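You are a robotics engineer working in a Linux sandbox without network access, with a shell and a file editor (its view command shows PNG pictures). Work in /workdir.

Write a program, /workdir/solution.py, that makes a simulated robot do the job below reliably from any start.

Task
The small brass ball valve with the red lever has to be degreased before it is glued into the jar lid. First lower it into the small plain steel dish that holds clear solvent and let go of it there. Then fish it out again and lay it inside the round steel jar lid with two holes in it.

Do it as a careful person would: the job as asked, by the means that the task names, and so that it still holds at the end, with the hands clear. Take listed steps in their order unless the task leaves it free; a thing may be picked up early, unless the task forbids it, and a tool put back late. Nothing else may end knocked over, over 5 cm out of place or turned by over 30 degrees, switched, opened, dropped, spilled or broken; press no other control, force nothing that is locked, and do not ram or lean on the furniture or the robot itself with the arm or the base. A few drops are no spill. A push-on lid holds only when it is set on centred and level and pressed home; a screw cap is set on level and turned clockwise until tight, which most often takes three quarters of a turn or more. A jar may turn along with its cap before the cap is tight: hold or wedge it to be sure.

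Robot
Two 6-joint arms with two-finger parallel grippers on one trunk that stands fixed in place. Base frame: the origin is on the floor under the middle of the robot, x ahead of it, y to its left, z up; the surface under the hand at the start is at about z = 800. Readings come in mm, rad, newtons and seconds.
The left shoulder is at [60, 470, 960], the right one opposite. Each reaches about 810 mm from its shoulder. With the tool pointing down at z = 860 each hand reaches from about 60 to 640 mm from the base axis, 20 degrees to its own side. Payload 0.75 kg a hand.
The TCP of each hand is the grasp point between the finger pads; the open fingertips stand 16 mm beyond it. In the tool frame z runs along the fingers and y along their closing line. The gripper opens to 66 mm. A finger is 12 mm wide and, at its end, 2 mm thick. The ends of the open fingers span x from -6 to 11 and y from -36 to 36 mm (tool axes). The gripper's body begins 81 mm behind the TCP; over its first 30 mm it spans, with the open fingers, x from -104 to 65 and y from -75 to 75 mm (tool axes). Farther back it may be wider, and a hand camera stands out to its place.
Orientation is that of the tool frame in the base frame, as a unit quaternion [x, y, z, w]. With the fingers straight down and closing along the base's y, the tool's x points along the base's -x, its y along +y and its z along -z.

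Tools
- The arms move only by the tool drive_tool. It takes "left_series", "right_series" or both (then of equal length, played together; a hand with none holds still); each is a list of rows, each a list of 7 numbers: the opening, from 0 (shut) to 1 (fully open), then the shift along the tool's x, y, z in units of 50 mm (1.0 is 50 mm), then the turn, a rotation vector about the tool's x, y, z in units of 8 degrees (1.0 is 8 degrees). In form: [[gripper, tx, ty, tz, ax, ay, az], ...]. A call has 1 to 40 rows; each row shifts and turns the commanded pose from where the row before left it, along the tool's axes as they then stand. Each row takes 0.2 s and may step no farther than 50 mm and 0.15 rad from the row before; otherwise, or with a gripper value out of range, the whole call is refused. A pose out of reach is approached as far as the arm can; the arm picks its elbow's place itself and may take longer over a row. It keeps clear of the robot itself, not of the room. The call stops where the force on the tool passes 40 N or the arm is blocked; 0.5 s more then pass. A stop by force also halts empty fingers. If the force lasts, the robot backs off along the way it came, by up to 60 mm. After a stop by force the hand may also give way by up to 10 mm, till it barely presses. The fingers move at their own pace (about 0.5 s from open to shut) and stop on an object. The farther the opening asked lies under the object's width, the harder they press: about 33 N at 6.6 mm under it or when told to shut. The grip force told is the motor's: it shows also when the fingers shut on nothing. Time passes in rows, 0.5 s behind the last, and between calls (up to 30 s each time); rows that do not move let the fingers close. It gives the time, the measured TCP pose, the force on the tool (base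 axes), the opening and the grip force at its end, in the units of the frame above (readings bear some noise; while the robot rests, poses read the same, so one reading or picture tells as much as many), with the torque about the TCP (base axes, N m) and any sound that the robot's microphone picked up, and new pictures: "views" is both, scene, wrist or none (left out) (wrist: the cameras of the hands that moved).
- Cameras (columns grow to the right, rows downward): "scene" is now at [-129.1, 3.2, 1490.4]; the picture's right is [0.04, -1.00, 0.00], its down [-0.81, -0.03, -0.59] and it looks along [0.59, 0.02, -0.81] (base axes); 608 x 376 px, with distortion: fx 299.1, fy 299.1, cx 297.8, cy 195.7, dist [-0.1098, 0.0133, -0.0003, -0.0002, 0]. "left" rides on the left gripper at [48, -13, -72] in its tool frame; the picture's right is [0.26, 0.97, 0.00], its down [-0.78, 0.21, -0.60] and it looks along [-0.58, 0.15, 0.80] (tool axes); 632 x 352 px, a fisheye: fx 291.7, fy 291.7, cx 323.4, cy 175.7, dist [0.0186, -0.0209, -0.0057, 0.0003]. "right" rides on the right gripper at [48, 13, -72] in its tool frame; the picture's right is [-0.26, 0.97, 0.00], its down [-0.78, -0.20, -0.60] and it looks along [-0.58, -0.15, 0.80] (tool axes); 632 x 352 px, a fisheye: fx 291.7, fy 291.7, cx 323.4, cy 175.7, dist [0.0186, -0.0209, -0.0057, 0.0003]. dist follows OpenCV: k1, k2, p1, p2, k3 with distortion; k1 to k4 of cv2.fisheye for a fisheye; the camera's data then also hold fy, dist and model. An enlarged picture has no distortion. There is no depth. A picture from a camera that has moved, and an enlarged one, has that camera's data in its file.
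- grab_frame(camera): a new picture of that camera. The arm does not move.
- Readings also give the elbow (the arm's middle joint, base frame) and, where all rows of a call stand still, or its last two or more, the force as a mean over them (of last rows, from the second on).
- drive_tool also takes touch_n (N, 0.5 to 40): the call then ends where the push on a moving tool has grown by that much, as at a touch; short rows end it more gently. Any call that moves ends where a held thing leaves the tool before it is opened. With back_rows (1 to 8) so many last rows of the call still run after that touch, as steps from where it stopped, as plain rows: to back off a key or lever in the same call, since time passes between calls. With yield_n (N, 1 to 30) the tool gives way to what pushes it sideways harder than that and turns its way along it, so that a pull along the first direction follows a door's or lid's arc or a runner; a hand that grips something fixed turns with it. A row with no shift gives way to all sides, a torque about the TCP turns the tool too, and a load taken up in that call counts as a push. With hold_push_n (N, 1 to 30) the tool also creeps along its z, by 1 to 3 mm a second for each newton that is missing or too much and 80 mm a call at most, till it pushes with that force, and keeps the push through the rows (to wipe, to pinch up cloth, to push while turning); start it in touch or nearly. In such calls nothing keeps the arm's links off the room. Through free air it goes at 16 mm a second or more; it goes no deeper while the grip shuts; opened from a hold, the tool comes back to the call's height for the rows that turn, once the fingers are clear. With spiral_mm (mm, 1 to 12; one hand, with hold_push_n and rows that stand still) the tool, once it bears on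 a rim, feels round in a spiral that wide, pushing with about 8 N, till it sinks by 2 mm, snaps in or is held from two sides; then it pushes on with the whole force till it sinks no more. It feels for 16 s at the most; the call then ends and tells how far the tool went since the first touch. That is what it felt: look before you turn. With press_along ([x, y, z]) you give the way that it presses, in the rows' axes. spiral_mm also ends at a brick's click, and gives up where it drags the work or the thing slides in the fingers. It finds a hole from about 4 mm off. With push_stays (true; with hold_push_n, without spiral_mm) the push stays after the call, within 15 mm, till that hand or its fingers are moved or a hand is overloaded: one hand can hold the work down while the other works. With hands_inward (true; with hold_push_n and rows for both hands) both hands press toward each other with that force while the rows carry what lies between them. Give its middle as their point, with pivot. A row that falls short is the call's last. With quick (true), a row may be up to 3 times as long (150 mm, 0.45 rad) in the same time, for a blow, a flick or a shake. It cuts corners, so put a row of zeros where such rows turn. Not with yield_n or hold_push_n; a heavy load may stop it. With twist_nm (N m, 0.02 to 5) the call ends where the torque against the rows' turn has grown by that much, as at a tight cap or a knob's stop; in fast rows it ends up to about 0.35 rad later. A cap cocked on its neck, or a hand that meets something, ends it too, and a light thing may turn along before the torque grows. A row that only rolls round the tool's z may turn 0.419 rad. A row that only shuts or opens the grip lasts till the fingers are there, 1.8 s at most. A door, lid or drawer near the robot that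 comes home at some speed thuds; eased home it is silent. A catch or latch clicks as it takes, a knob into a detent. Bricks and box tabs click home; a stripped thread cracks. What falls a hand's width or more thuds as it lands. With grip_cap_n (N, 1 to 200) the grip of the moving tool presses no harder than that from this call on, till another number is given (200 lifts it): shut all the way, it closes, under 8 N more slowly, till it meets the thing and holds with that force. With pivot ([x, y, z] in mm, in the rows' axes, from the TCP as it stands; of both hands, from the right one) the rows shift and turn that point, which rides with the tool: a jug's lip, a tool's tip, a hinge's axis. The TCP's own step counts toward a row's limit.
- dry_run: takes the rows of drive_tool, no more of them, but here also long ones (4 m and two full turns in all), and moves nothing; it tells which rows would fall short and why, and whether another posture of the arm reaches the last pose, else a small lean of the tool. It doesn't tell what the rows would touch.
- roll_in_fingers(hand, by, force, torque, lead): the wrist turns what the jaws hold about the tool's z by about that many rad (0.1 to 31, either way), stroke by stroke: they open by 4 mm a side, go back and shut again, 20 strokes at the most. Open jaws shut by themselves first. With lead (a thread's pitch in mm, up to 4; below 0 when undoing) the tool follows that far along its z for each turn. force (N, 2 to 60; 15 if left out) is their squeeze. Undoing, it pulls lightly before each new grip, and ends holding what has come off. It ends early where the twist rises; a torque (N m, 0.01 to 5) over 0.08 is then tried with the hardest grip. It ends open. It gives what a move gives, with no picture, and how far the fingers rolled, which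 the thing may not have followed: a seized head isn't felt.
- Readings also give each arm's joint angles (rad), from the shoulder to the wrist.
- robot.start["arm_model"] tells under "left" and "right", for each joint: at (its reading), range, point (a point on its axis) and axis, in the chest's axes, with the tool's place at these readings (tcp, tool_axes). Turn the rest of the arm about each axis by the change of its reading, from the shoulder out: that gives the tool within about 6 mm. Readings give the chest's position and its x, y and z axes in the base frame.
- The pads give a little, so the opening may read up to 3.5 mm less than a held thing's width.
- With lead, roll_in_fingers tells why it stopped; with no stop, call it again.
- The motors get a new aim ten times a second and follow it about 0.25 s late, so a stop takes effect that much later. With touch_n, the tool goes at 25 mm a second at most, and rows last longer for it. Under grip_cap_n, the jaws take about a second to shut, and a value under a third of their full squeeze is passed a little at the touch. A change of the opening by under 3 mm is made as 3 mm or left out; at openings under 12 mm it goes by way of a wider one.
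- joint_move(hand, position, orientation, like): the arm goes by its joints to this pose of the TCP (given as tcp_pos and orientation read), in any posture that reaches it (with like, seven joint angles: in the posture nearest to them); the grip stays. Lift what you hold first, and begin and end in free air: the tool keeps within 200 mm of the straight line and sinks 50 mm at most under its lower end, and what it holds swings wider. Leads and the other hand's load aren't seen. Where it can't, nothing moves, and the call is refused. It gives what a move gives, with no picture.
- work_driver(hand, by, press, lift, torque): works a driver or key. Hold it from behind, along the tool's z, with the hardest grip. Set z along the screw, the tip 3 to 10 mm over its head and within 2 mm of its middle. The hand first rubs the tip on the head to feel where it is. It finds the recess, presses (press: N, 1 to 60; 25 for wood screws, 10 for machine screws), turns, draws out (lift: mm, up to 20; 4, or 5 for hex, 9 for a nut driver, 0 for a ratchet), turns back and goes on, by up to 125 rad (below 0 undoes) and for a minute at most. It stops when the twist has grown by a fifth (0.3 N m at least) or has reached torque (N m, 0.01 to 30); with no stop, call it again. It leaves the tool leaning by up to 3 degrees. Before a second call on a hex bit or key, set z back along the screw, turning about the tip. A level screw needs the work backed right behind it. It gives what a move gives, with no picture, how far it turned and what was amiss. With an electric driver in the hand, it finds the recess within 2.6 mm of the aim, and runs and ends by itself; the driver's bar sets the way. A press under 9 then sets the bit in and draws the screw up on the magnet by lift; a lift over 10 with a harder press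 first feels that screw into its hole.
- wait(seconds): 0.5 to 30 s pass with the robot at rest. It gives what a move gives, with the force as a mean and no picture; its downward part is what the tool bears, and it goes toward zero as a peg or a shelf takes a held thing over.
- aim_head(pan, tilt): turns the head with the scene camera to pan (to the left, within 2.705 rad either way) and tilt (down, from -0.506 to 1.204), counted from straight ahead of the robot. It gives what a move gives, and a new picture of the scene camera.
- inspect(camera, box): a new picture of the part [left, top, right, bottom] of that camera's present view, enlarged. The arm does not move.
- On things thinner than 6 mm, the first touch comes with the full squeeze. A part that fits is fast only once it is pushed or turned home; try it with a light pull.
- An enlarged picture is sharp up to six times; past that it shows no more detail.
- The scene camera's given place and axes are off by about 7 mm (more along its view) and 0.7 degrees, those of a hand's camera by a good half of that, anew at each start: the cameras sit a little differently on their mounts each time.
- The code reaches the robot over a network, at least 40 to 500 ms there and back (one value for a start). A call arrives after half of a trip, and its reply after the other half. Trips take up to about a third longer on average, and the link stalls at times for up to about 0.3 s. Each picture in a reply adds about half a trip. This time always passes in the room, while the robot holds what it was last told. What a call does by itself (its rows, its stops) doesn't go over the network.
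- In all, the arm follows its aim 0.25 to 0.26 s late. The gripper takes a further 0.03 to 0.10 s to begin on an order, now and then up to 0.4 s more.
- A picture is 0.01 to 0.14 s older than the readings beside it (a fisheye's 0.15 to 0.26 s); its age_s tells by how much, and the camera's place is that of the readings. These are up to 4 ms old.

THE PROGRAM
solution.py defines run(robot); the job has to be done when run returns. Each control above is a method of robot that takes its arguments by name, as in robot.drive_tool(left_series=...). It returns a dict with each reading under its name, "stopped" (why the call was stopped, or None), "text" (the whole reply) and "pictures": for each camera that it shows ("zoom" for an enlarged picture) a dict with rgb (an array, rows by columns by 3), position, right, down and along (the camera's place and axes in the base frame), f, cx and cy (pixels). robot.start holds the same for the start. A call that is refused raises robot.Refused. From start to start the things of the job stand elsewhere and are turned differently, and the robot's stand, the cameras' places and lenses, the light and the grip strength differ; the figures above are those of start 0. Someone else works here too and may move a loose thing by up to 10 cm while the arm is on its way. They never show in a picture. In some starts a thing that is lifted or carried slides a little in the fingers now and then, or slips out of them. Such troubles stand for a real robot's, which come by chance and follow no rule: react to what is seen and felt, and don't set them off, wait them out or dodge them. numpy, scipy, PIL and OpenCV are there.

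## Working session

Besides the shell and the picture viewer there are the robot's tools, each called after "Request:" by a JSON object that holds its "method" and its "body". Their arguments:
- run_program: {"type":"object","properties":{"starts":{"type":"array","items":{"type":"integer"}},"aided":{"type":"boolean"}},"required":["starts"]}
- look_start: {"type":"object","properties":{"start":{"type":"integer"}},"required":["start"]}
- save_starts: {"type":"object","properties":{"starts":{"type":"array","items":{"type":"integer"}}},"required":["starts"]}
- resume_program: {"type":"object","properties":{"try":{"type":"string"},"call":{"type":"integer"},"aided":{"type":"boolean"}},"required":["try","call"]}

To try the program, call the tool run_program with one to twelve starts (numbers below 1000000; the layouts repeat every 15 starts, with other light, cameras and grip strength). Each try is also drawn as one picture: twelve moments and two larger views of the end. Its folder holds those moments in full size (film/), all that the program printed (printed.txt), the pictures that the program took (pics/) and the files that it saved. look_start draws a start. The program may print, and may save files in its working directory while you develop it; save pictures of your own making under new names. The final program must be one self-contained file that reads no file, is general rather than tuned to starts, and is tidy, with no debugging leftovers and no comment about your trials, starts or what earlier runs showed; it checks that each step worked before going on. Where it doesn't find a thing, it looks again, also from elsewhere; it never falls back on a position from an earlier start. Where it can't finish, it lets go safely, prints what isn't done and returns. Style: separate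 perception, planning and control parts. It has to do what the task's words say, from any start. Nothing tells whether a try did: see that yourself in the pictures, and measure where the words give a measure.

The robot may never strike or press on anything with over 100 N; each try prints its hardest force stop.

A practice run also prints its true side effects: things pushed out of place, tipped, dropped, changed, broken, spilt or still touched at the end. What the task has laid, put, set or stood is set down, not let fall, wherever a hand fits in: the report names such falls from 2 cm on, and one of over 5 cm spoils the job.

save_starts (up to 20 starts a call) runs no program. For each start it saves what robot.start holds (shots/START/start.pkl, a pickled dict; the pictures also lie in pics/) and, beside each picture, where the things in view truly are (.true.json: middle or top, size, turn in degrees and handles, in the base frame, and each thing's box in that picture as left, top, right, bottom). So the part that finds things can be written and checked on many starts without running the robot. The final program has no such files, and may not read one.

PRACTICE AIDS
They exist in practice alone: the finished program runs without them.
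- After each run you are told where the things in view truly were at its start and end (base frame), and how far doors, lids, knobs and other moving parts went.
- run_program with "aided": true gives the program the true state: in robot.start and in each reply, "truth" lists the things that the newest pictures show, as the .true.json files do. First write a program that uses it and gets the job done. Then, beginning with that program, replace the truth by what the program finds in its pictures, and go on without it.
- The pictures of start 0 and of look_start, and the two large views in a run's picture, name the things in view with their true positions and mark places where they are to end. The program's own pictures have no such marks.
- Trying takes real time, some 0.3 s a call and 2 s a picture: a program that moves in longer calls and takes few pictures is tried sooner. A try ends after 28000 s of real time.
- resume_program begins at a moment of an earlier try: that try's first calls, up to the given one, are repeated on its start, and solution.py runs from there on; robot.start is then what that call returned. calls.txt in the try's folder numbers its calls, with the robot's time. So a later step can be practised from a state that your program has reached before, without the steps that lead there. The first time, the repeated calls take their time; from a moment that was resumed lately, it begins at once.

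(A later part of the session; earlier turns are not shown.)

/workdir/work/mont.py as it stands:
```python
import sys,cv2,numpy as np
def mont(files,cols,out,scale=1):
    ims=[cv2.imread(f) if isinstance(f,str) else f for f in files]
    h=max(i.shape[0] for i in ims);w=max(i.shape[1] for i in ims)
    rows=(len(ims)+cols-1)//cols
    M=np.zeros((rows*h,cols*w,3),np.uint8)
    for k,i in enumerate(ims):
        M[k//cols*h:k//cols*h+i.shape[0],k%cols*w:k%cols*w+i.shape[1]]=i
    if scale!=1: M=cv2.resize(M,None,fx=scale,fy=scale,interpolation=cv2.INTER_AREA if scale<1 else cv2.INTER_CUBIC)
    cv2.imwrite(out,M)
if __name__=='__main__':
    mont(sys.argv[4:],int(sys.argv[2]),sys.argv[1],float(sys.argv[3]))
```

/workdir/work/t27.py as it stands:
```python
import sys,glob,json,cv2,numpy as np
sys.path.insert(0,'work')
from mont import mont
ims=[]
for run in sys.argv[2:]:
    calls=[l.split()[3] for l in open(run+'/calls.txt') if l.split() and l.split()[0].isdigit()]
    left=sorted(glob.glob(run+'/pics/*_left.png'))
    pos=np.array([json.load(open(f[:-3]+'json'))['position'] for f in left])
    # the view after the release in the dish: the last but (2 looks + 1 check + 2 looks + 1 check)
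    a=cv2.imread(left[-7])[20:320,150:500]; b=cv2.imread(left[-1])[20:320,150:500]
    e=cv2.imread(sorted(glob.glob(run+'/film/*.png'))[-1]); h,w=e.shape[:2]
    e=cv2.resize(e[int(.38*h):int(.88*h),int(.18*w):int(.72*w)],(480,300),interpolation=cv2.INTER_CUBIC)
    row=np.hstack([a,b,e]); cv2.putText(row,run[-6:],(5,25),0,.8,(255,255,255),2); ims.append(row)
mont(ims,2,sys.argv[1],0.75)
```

View /workdir/work/check34.png

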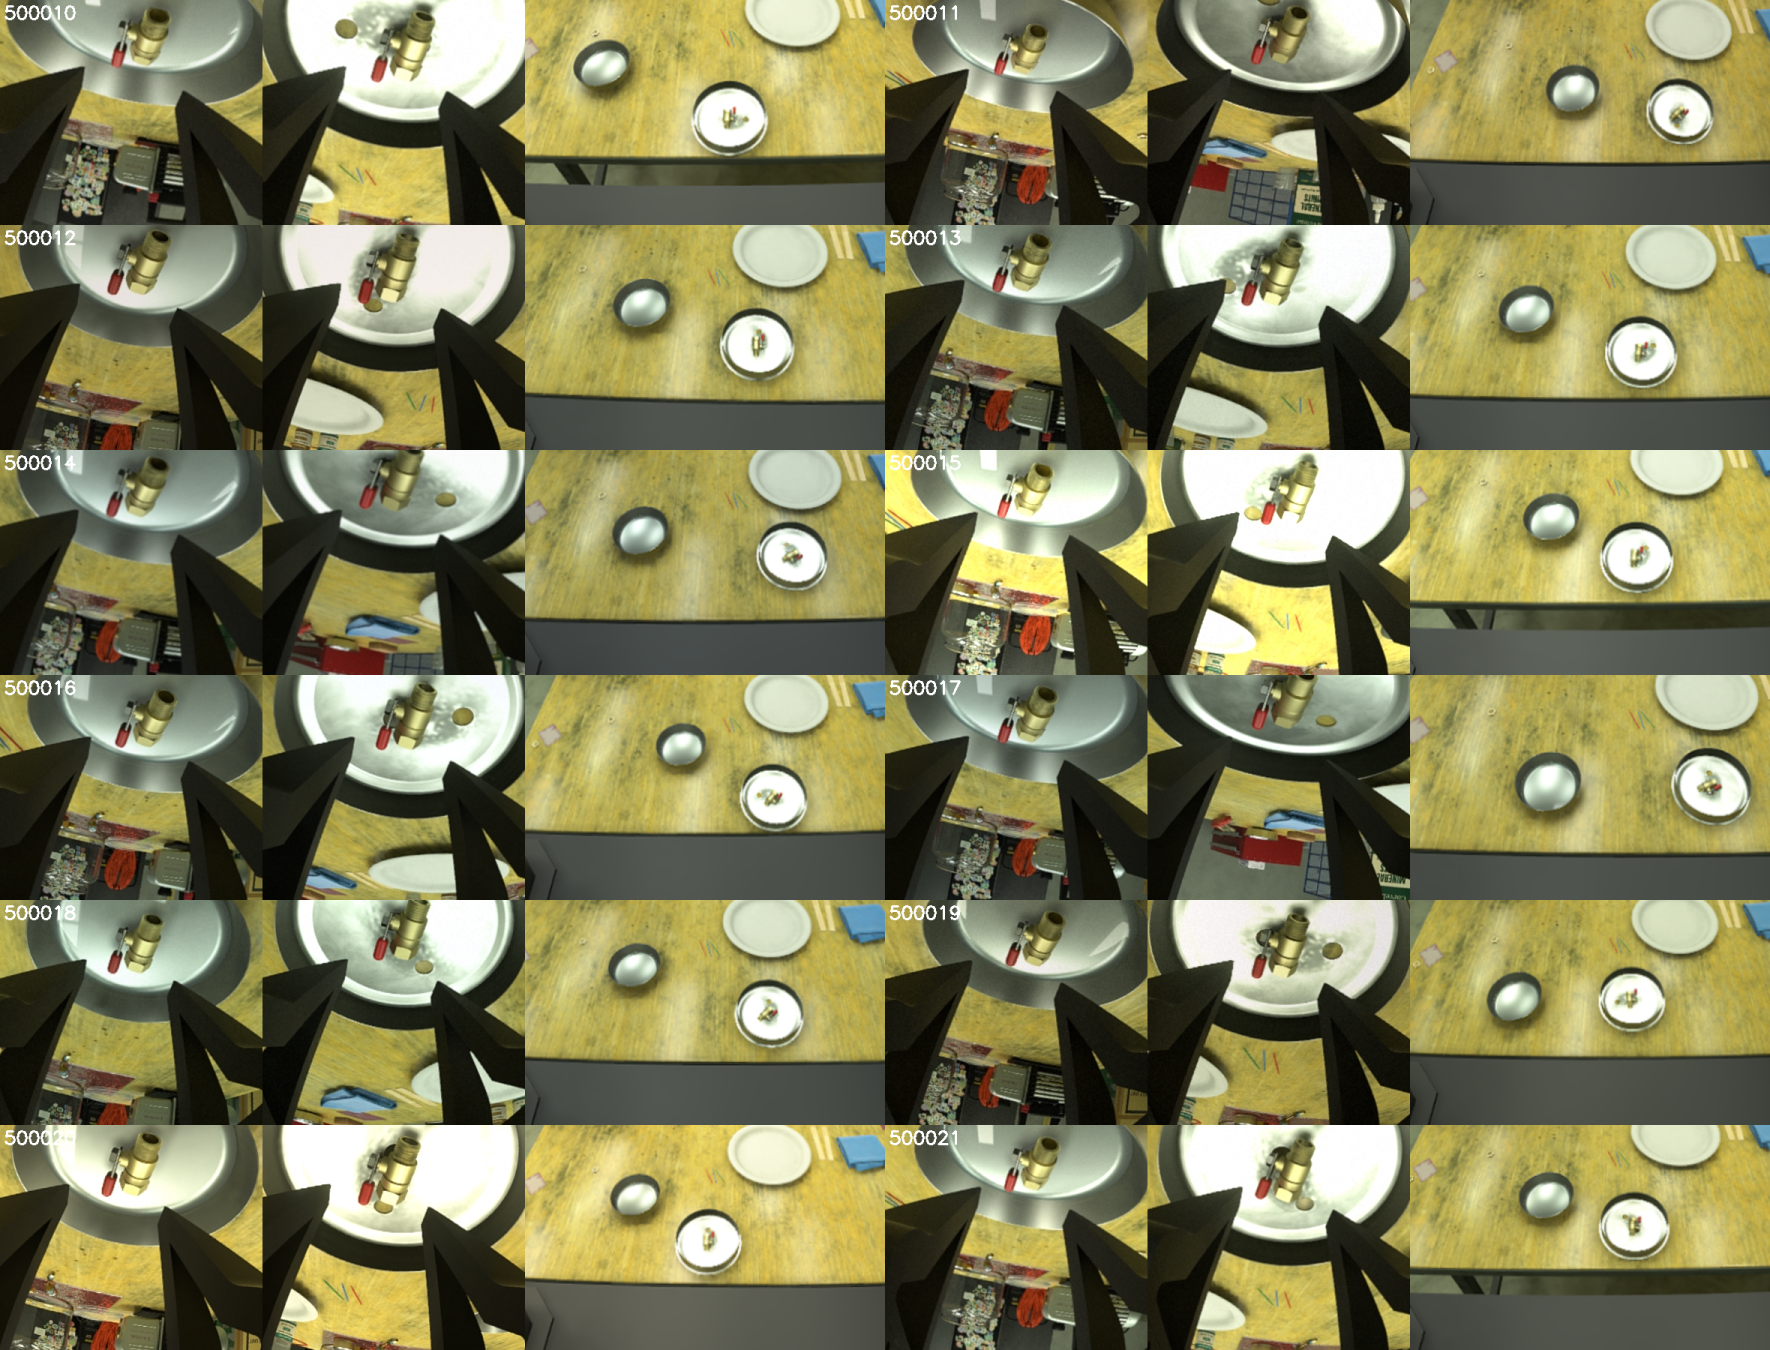

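Request:
{"method": "run_program", "body": {"starts": [600012,600013,600014,612345,654321,700777,731003,777778,808081,864209,912347,987652]}}

```text
start 600012: the program ran to its end; ended at 161 s after 76 calls; force stops 0; side effects: none; picture: runs/035_start600012/film.png
truly, at the start (base frame, mm): 
truly, at the end (base frame, mm): 
truly, parts that move: red valve lever turns from 90 (shut) to 0 (open) degrees: 24 at the start, 24 to 24 on the way, 24 at the end
Done: the valve has been in the solvent and lies in the lid.

start 600013: the program ran to its end; ended at 128 s after 74 calls; force stops 0; side effects: none; picture: runs/035_start600013/film.png
truly, at the start (base frame, mm): 
truly, at the end (base frame, mm): 
Done: the valve has been in the solvent and lies in the lid.

start 600014: the program ran to its end; ended at 130 s after 74 calls; force stops 0; side effects: none; picture: runs/035_start600014/film.png
truly, at the start (base frame, mm): 
truly, at the end (base frame, mm): 
truly, parts that move: red valve lever turns from 90 (shut) to 0 (open) degrees: 24 at the start, 24 to 24 on the way, 24 at the end
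Done: the valve has been in the solvent and lies in the lid.

start 612345: the program ran to its end; ended at 123 s after 74 calls; force stops 0; side effects: none; picture: runs/035_start612345/film.png
truly, at the start (base frame, mm): 
truly, at the end (base frame, mm): brass ball valve middle [327.0, 8.0, 810.0], turned -98.0 degrees; steel solvent dish middle [462.0, 304.0, 816.0], turned -178.0 degrees; steel jar lid middle [332.0, 4.0, 815.0], turned -90.0 degrees; brass lock nut middle [496.0, 560.0, 803.0], turned -50.0 degrees; sandpaper scrap middle [529.0, 528.0, 801.0], its own corners [[487.0, 525.0, 800.0], [521.0, 487.0, 805.0], [570.0, 531.0, 802.0], [535.0, 570.0, 802.0]], 100% lying open
Done: the valve has been in the solvent and lies in the lid.

start 654321: the program ran to its end; ended at 136 s after 75 calls; force stops 0; side effects: none; picture: runs/035_start654321/film.png
truly, at the start (base frame, mm): 
truly, at the end (base frame, mm): 
truly, parts that move: red valve lever turns from 90 (shut) to 0 (open) degrees: 24 at the start, 24 to 24 on the way, 24 at the end
Done: the valve has been in the solvent and lies in the lid.

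start 700777: the program ran to its end; ended at 131 s after 75 calls; force stops 0; side effects: none; picture: runs/035_start700777/film.png
truly, at the start (base frame, mm): 
truly, at the end (base frame, mm): brass ball valve middle [330.0, -179.0, 810.0], turned -157.0 degrees; steel solvent dish middle [330.0, 142.0, 816.0], turned -85.0 degrees; steel jar lid middle [333.0, -189.0, 815.0], turned -3.0 degrees; brass lock nut middle [445.0, 510.0, 803.0], turned -50.0 degrees; sandpaper scrap middle [478.0, 478.0, 801.0], its own corners [[437.0, 475.0, 800.0], [471.0, 437.0, 805.0], [520.0, 481.0, 802.0], [485.0, 520.0, 802.0]], 100% lying open; blue shop towel middle [605.0, -511.0, 811.0], its own corners [[544.0, -451.0, 803.0], [540.0, -463.0, 808.0], [524.0, -473.0, 810.0], [544.0, -452.0, 818.0]], 29% lying open; red valve lever middle [323.0, -195.0, 815.0], turned to 23.9 degrees (shut 90.0, open 0.0)
truly, parts that move: red valve lever turns from 90 (shut) to 0 (open) degrees: 23.9 at the start, 23.9 to 23.9 on the way, 23.9 at the end
Done: the valve has been in the solvent and lies in the lid.

start 731003: the program ran to its end; ended at 133 s after 77 calls; force stops 0; side effects: none; picture: runs/035_start731003/film.png
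truly, at the start (base frame, mm): 
truly, at the end (base frame, mm): 
truly, parts that move: red valve lever turns from 90 (shut) to 0 (open) degrees: 23.9 at the start, 23.9 to 23.9 on the way, 23.9 at the end
Done: the valve has been in the solvent and lies in the lid.

start 777778: the program ran to its end; ended at 131 s after 76 calls; force stops 0; side effects: none; picture: runs/035_start777778/film.png
truly, at the start (base frame, mm): 
truly, at the end (base frame, mm): 
Done: the valve has been in the solvent and lies in the lid.

start 808081: the program ran to its end; ended at 140 s after 74 calls; force stops 0; side effects: none; picture: runs/035_start808081/film.png
truly, at the start (base frame, mm): 
truly, at the end (base frame, mm): 
truly, parts that move: red valve lever turns from 90 (shut) to 0 (open) degrees: 24 at the start, 24 to 24 on the way, 24 at the end
Done: the valve has been in the solvent and lies in the lid.

start 864209: the program ran to its end; ended at 152 s after 75 calls; force stops 0; side effects: none; picture: runs/035_start864209/film.png
truly, at the start (base frame, mm): 
truly, at the end (base frame, mm): brass ball valve middle [294.0, -90.0, 810.0], turned -129.0 degrees; steel solvent dish middle [399.0, 340.0, 816.0], turned 122.0 degrees; steel jar lid middle [298.0, -98.0, 815.0], turned -136.0 degrees; sandpaper scrap middle [479.0, 578.0, 801.0], its own corners [[437.0, 575.0, 800.0], [471.0, 537.0, 805.0], [520.0, 581.0, 802.0], [485.0, 620.0, 802.0]], 100% lying open; blue shop towel middle [605.0, -411.0, 811.0], its own corners [[544.0, -352.0, 803.0], [540.0, -363.0, 808.0], [524.0, -373.0, 810.0], [544.0, -352.0, 818.0]], 29% lying open; hand brush middle [547.0, -743.0, 818.0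], turned -86.0 degrees
truly, parts that move: red valve lever turns from 90 (shut) to 0 (open) degrees: 24 at the start, 23.9 to 24.1 on the way, 24.1 at the end
Done: the valve has been in the solvent and lies in the lid.

start 912347: the program ran to its end; ended at 170 s after 75 calls; force stops 0; side effects: none; picture: runs/035_start912347/film.png
truly, at the start (base frame, mm): 
truly, at the end (base frame, mm): 
truly, parts that move: red valve lever turns from 90 (shut) to 0 (open) degrees: 24.1 at the start, 24.1 to 24.1 on the way, 24.1 at the end
Done: the valve has been in the solvent and lies in the lid.

start 987652: the program ran to its end; ended at 142 s after 77 calls; force stops 0; side effects: none; picture: runs/035_start987652/film.png
truly, at the start (base frame, mm): 
truly, at the end (base frame, mm): 
truly, parts that move: red valve lever turns from 90 (shut) to 0 (open) degrees: 23.8 at the start, 23.8 to 23.8 on the way, 23.8 at the end
Done: the valve has been in the solvent and lies in the lid.
```

```bash
cd /workdir && python3 work/t27.py work/check35.png runs/035_* && md5sum solution.py runs/034_start500010/solution.py runs/035_start987652/solution.py && cat runs/03[45]_*/printed.txt | sort | uniq -c && echo "earlier 'Not done':" && grep -H "Not done" runs/*/printed.txt | cut -c1-190
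```

```text
1170ba5ad2fdf32f274726a0b8cb68a7  solution.py
1170ba5ad2fdf32f274726a0b8cb68a7  runs/034_start500010/solution.py
1170ba5ad2fdf32f274726a0b8cb68a7  runs/035_start987652/solution.py
     24 Done: the valve has been in the solvent and lies in the lid.
earlier 'Not done':
runs/008_start2/printed.txt:Not done: lower the valve into the solvent; let it soak; lay it in the lid (the valve could not be gripped).
runs/011_start14/printed.txt:Not done: find the valve, the dish and the lid; lower the valve into the solvent; lay it in the lid (the hand camera could not be calibrated).
runs/012_start21/printed.txt:Not done: find the valve, the dish and the lid; lower the valve into the solvent; lay it in the lid (the dish and the lid were not both found).
runs/017_start0/printed.txt:Not done: lower the valve into the solvent; lay it in the lid (the valve lies out of reach).
runs/017_start1/printed.txt:Not done: lay it in the lid (the lid was not found again).
runs/017_start5/printed.txt:Not done: lower the valve into the solvent; lay it in the lid (the valve lies out of reach).
runs/017_start6/printed.txt:Not done: lay it in the lid (the valve lies out of reach).
runs/017_start8/printed.txt:Not done: lay it in the lid (the valve lies out of reach).
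runs/018_start13/printed.txt:Not done: lower the valve into the solvent; lay it in the lid (the valve was not found).
runs/018_start5/printed.txt:Not done: lay it in the lid (the valve could not be gripped).
runs/020_start6392/printed.txt:Not done: find the valve, the dish and the lid; lower the valve into the solvent; lay it in the lid (the dish and the lid were not both found).
runs/026_start150/printed.txt:Not done: find the valve, the dish and the lid; lower the valve into the solvent; lay it in the lid (the hand camera could not be calibrated).
```

View /workdir/work/check35.png

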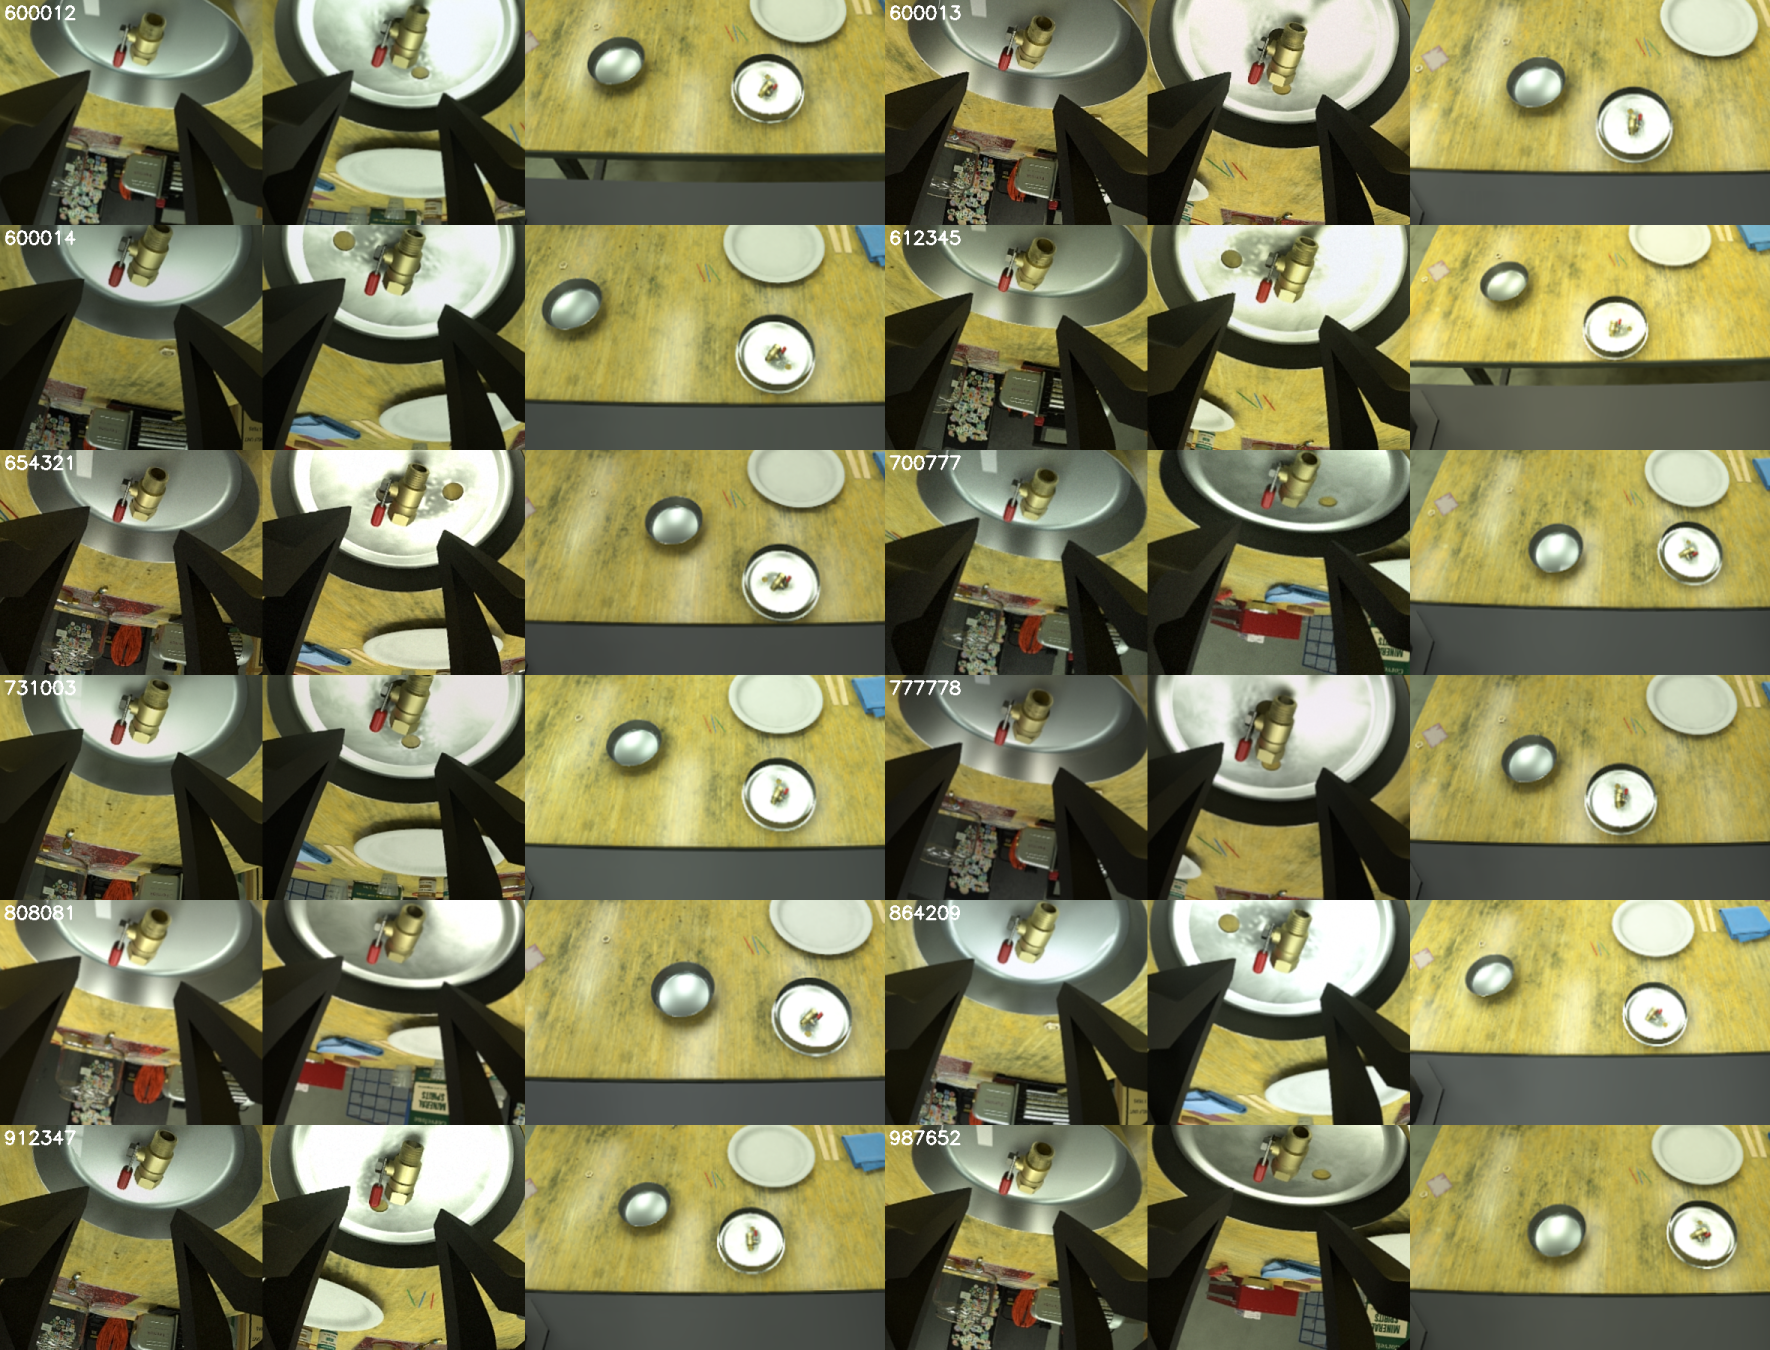

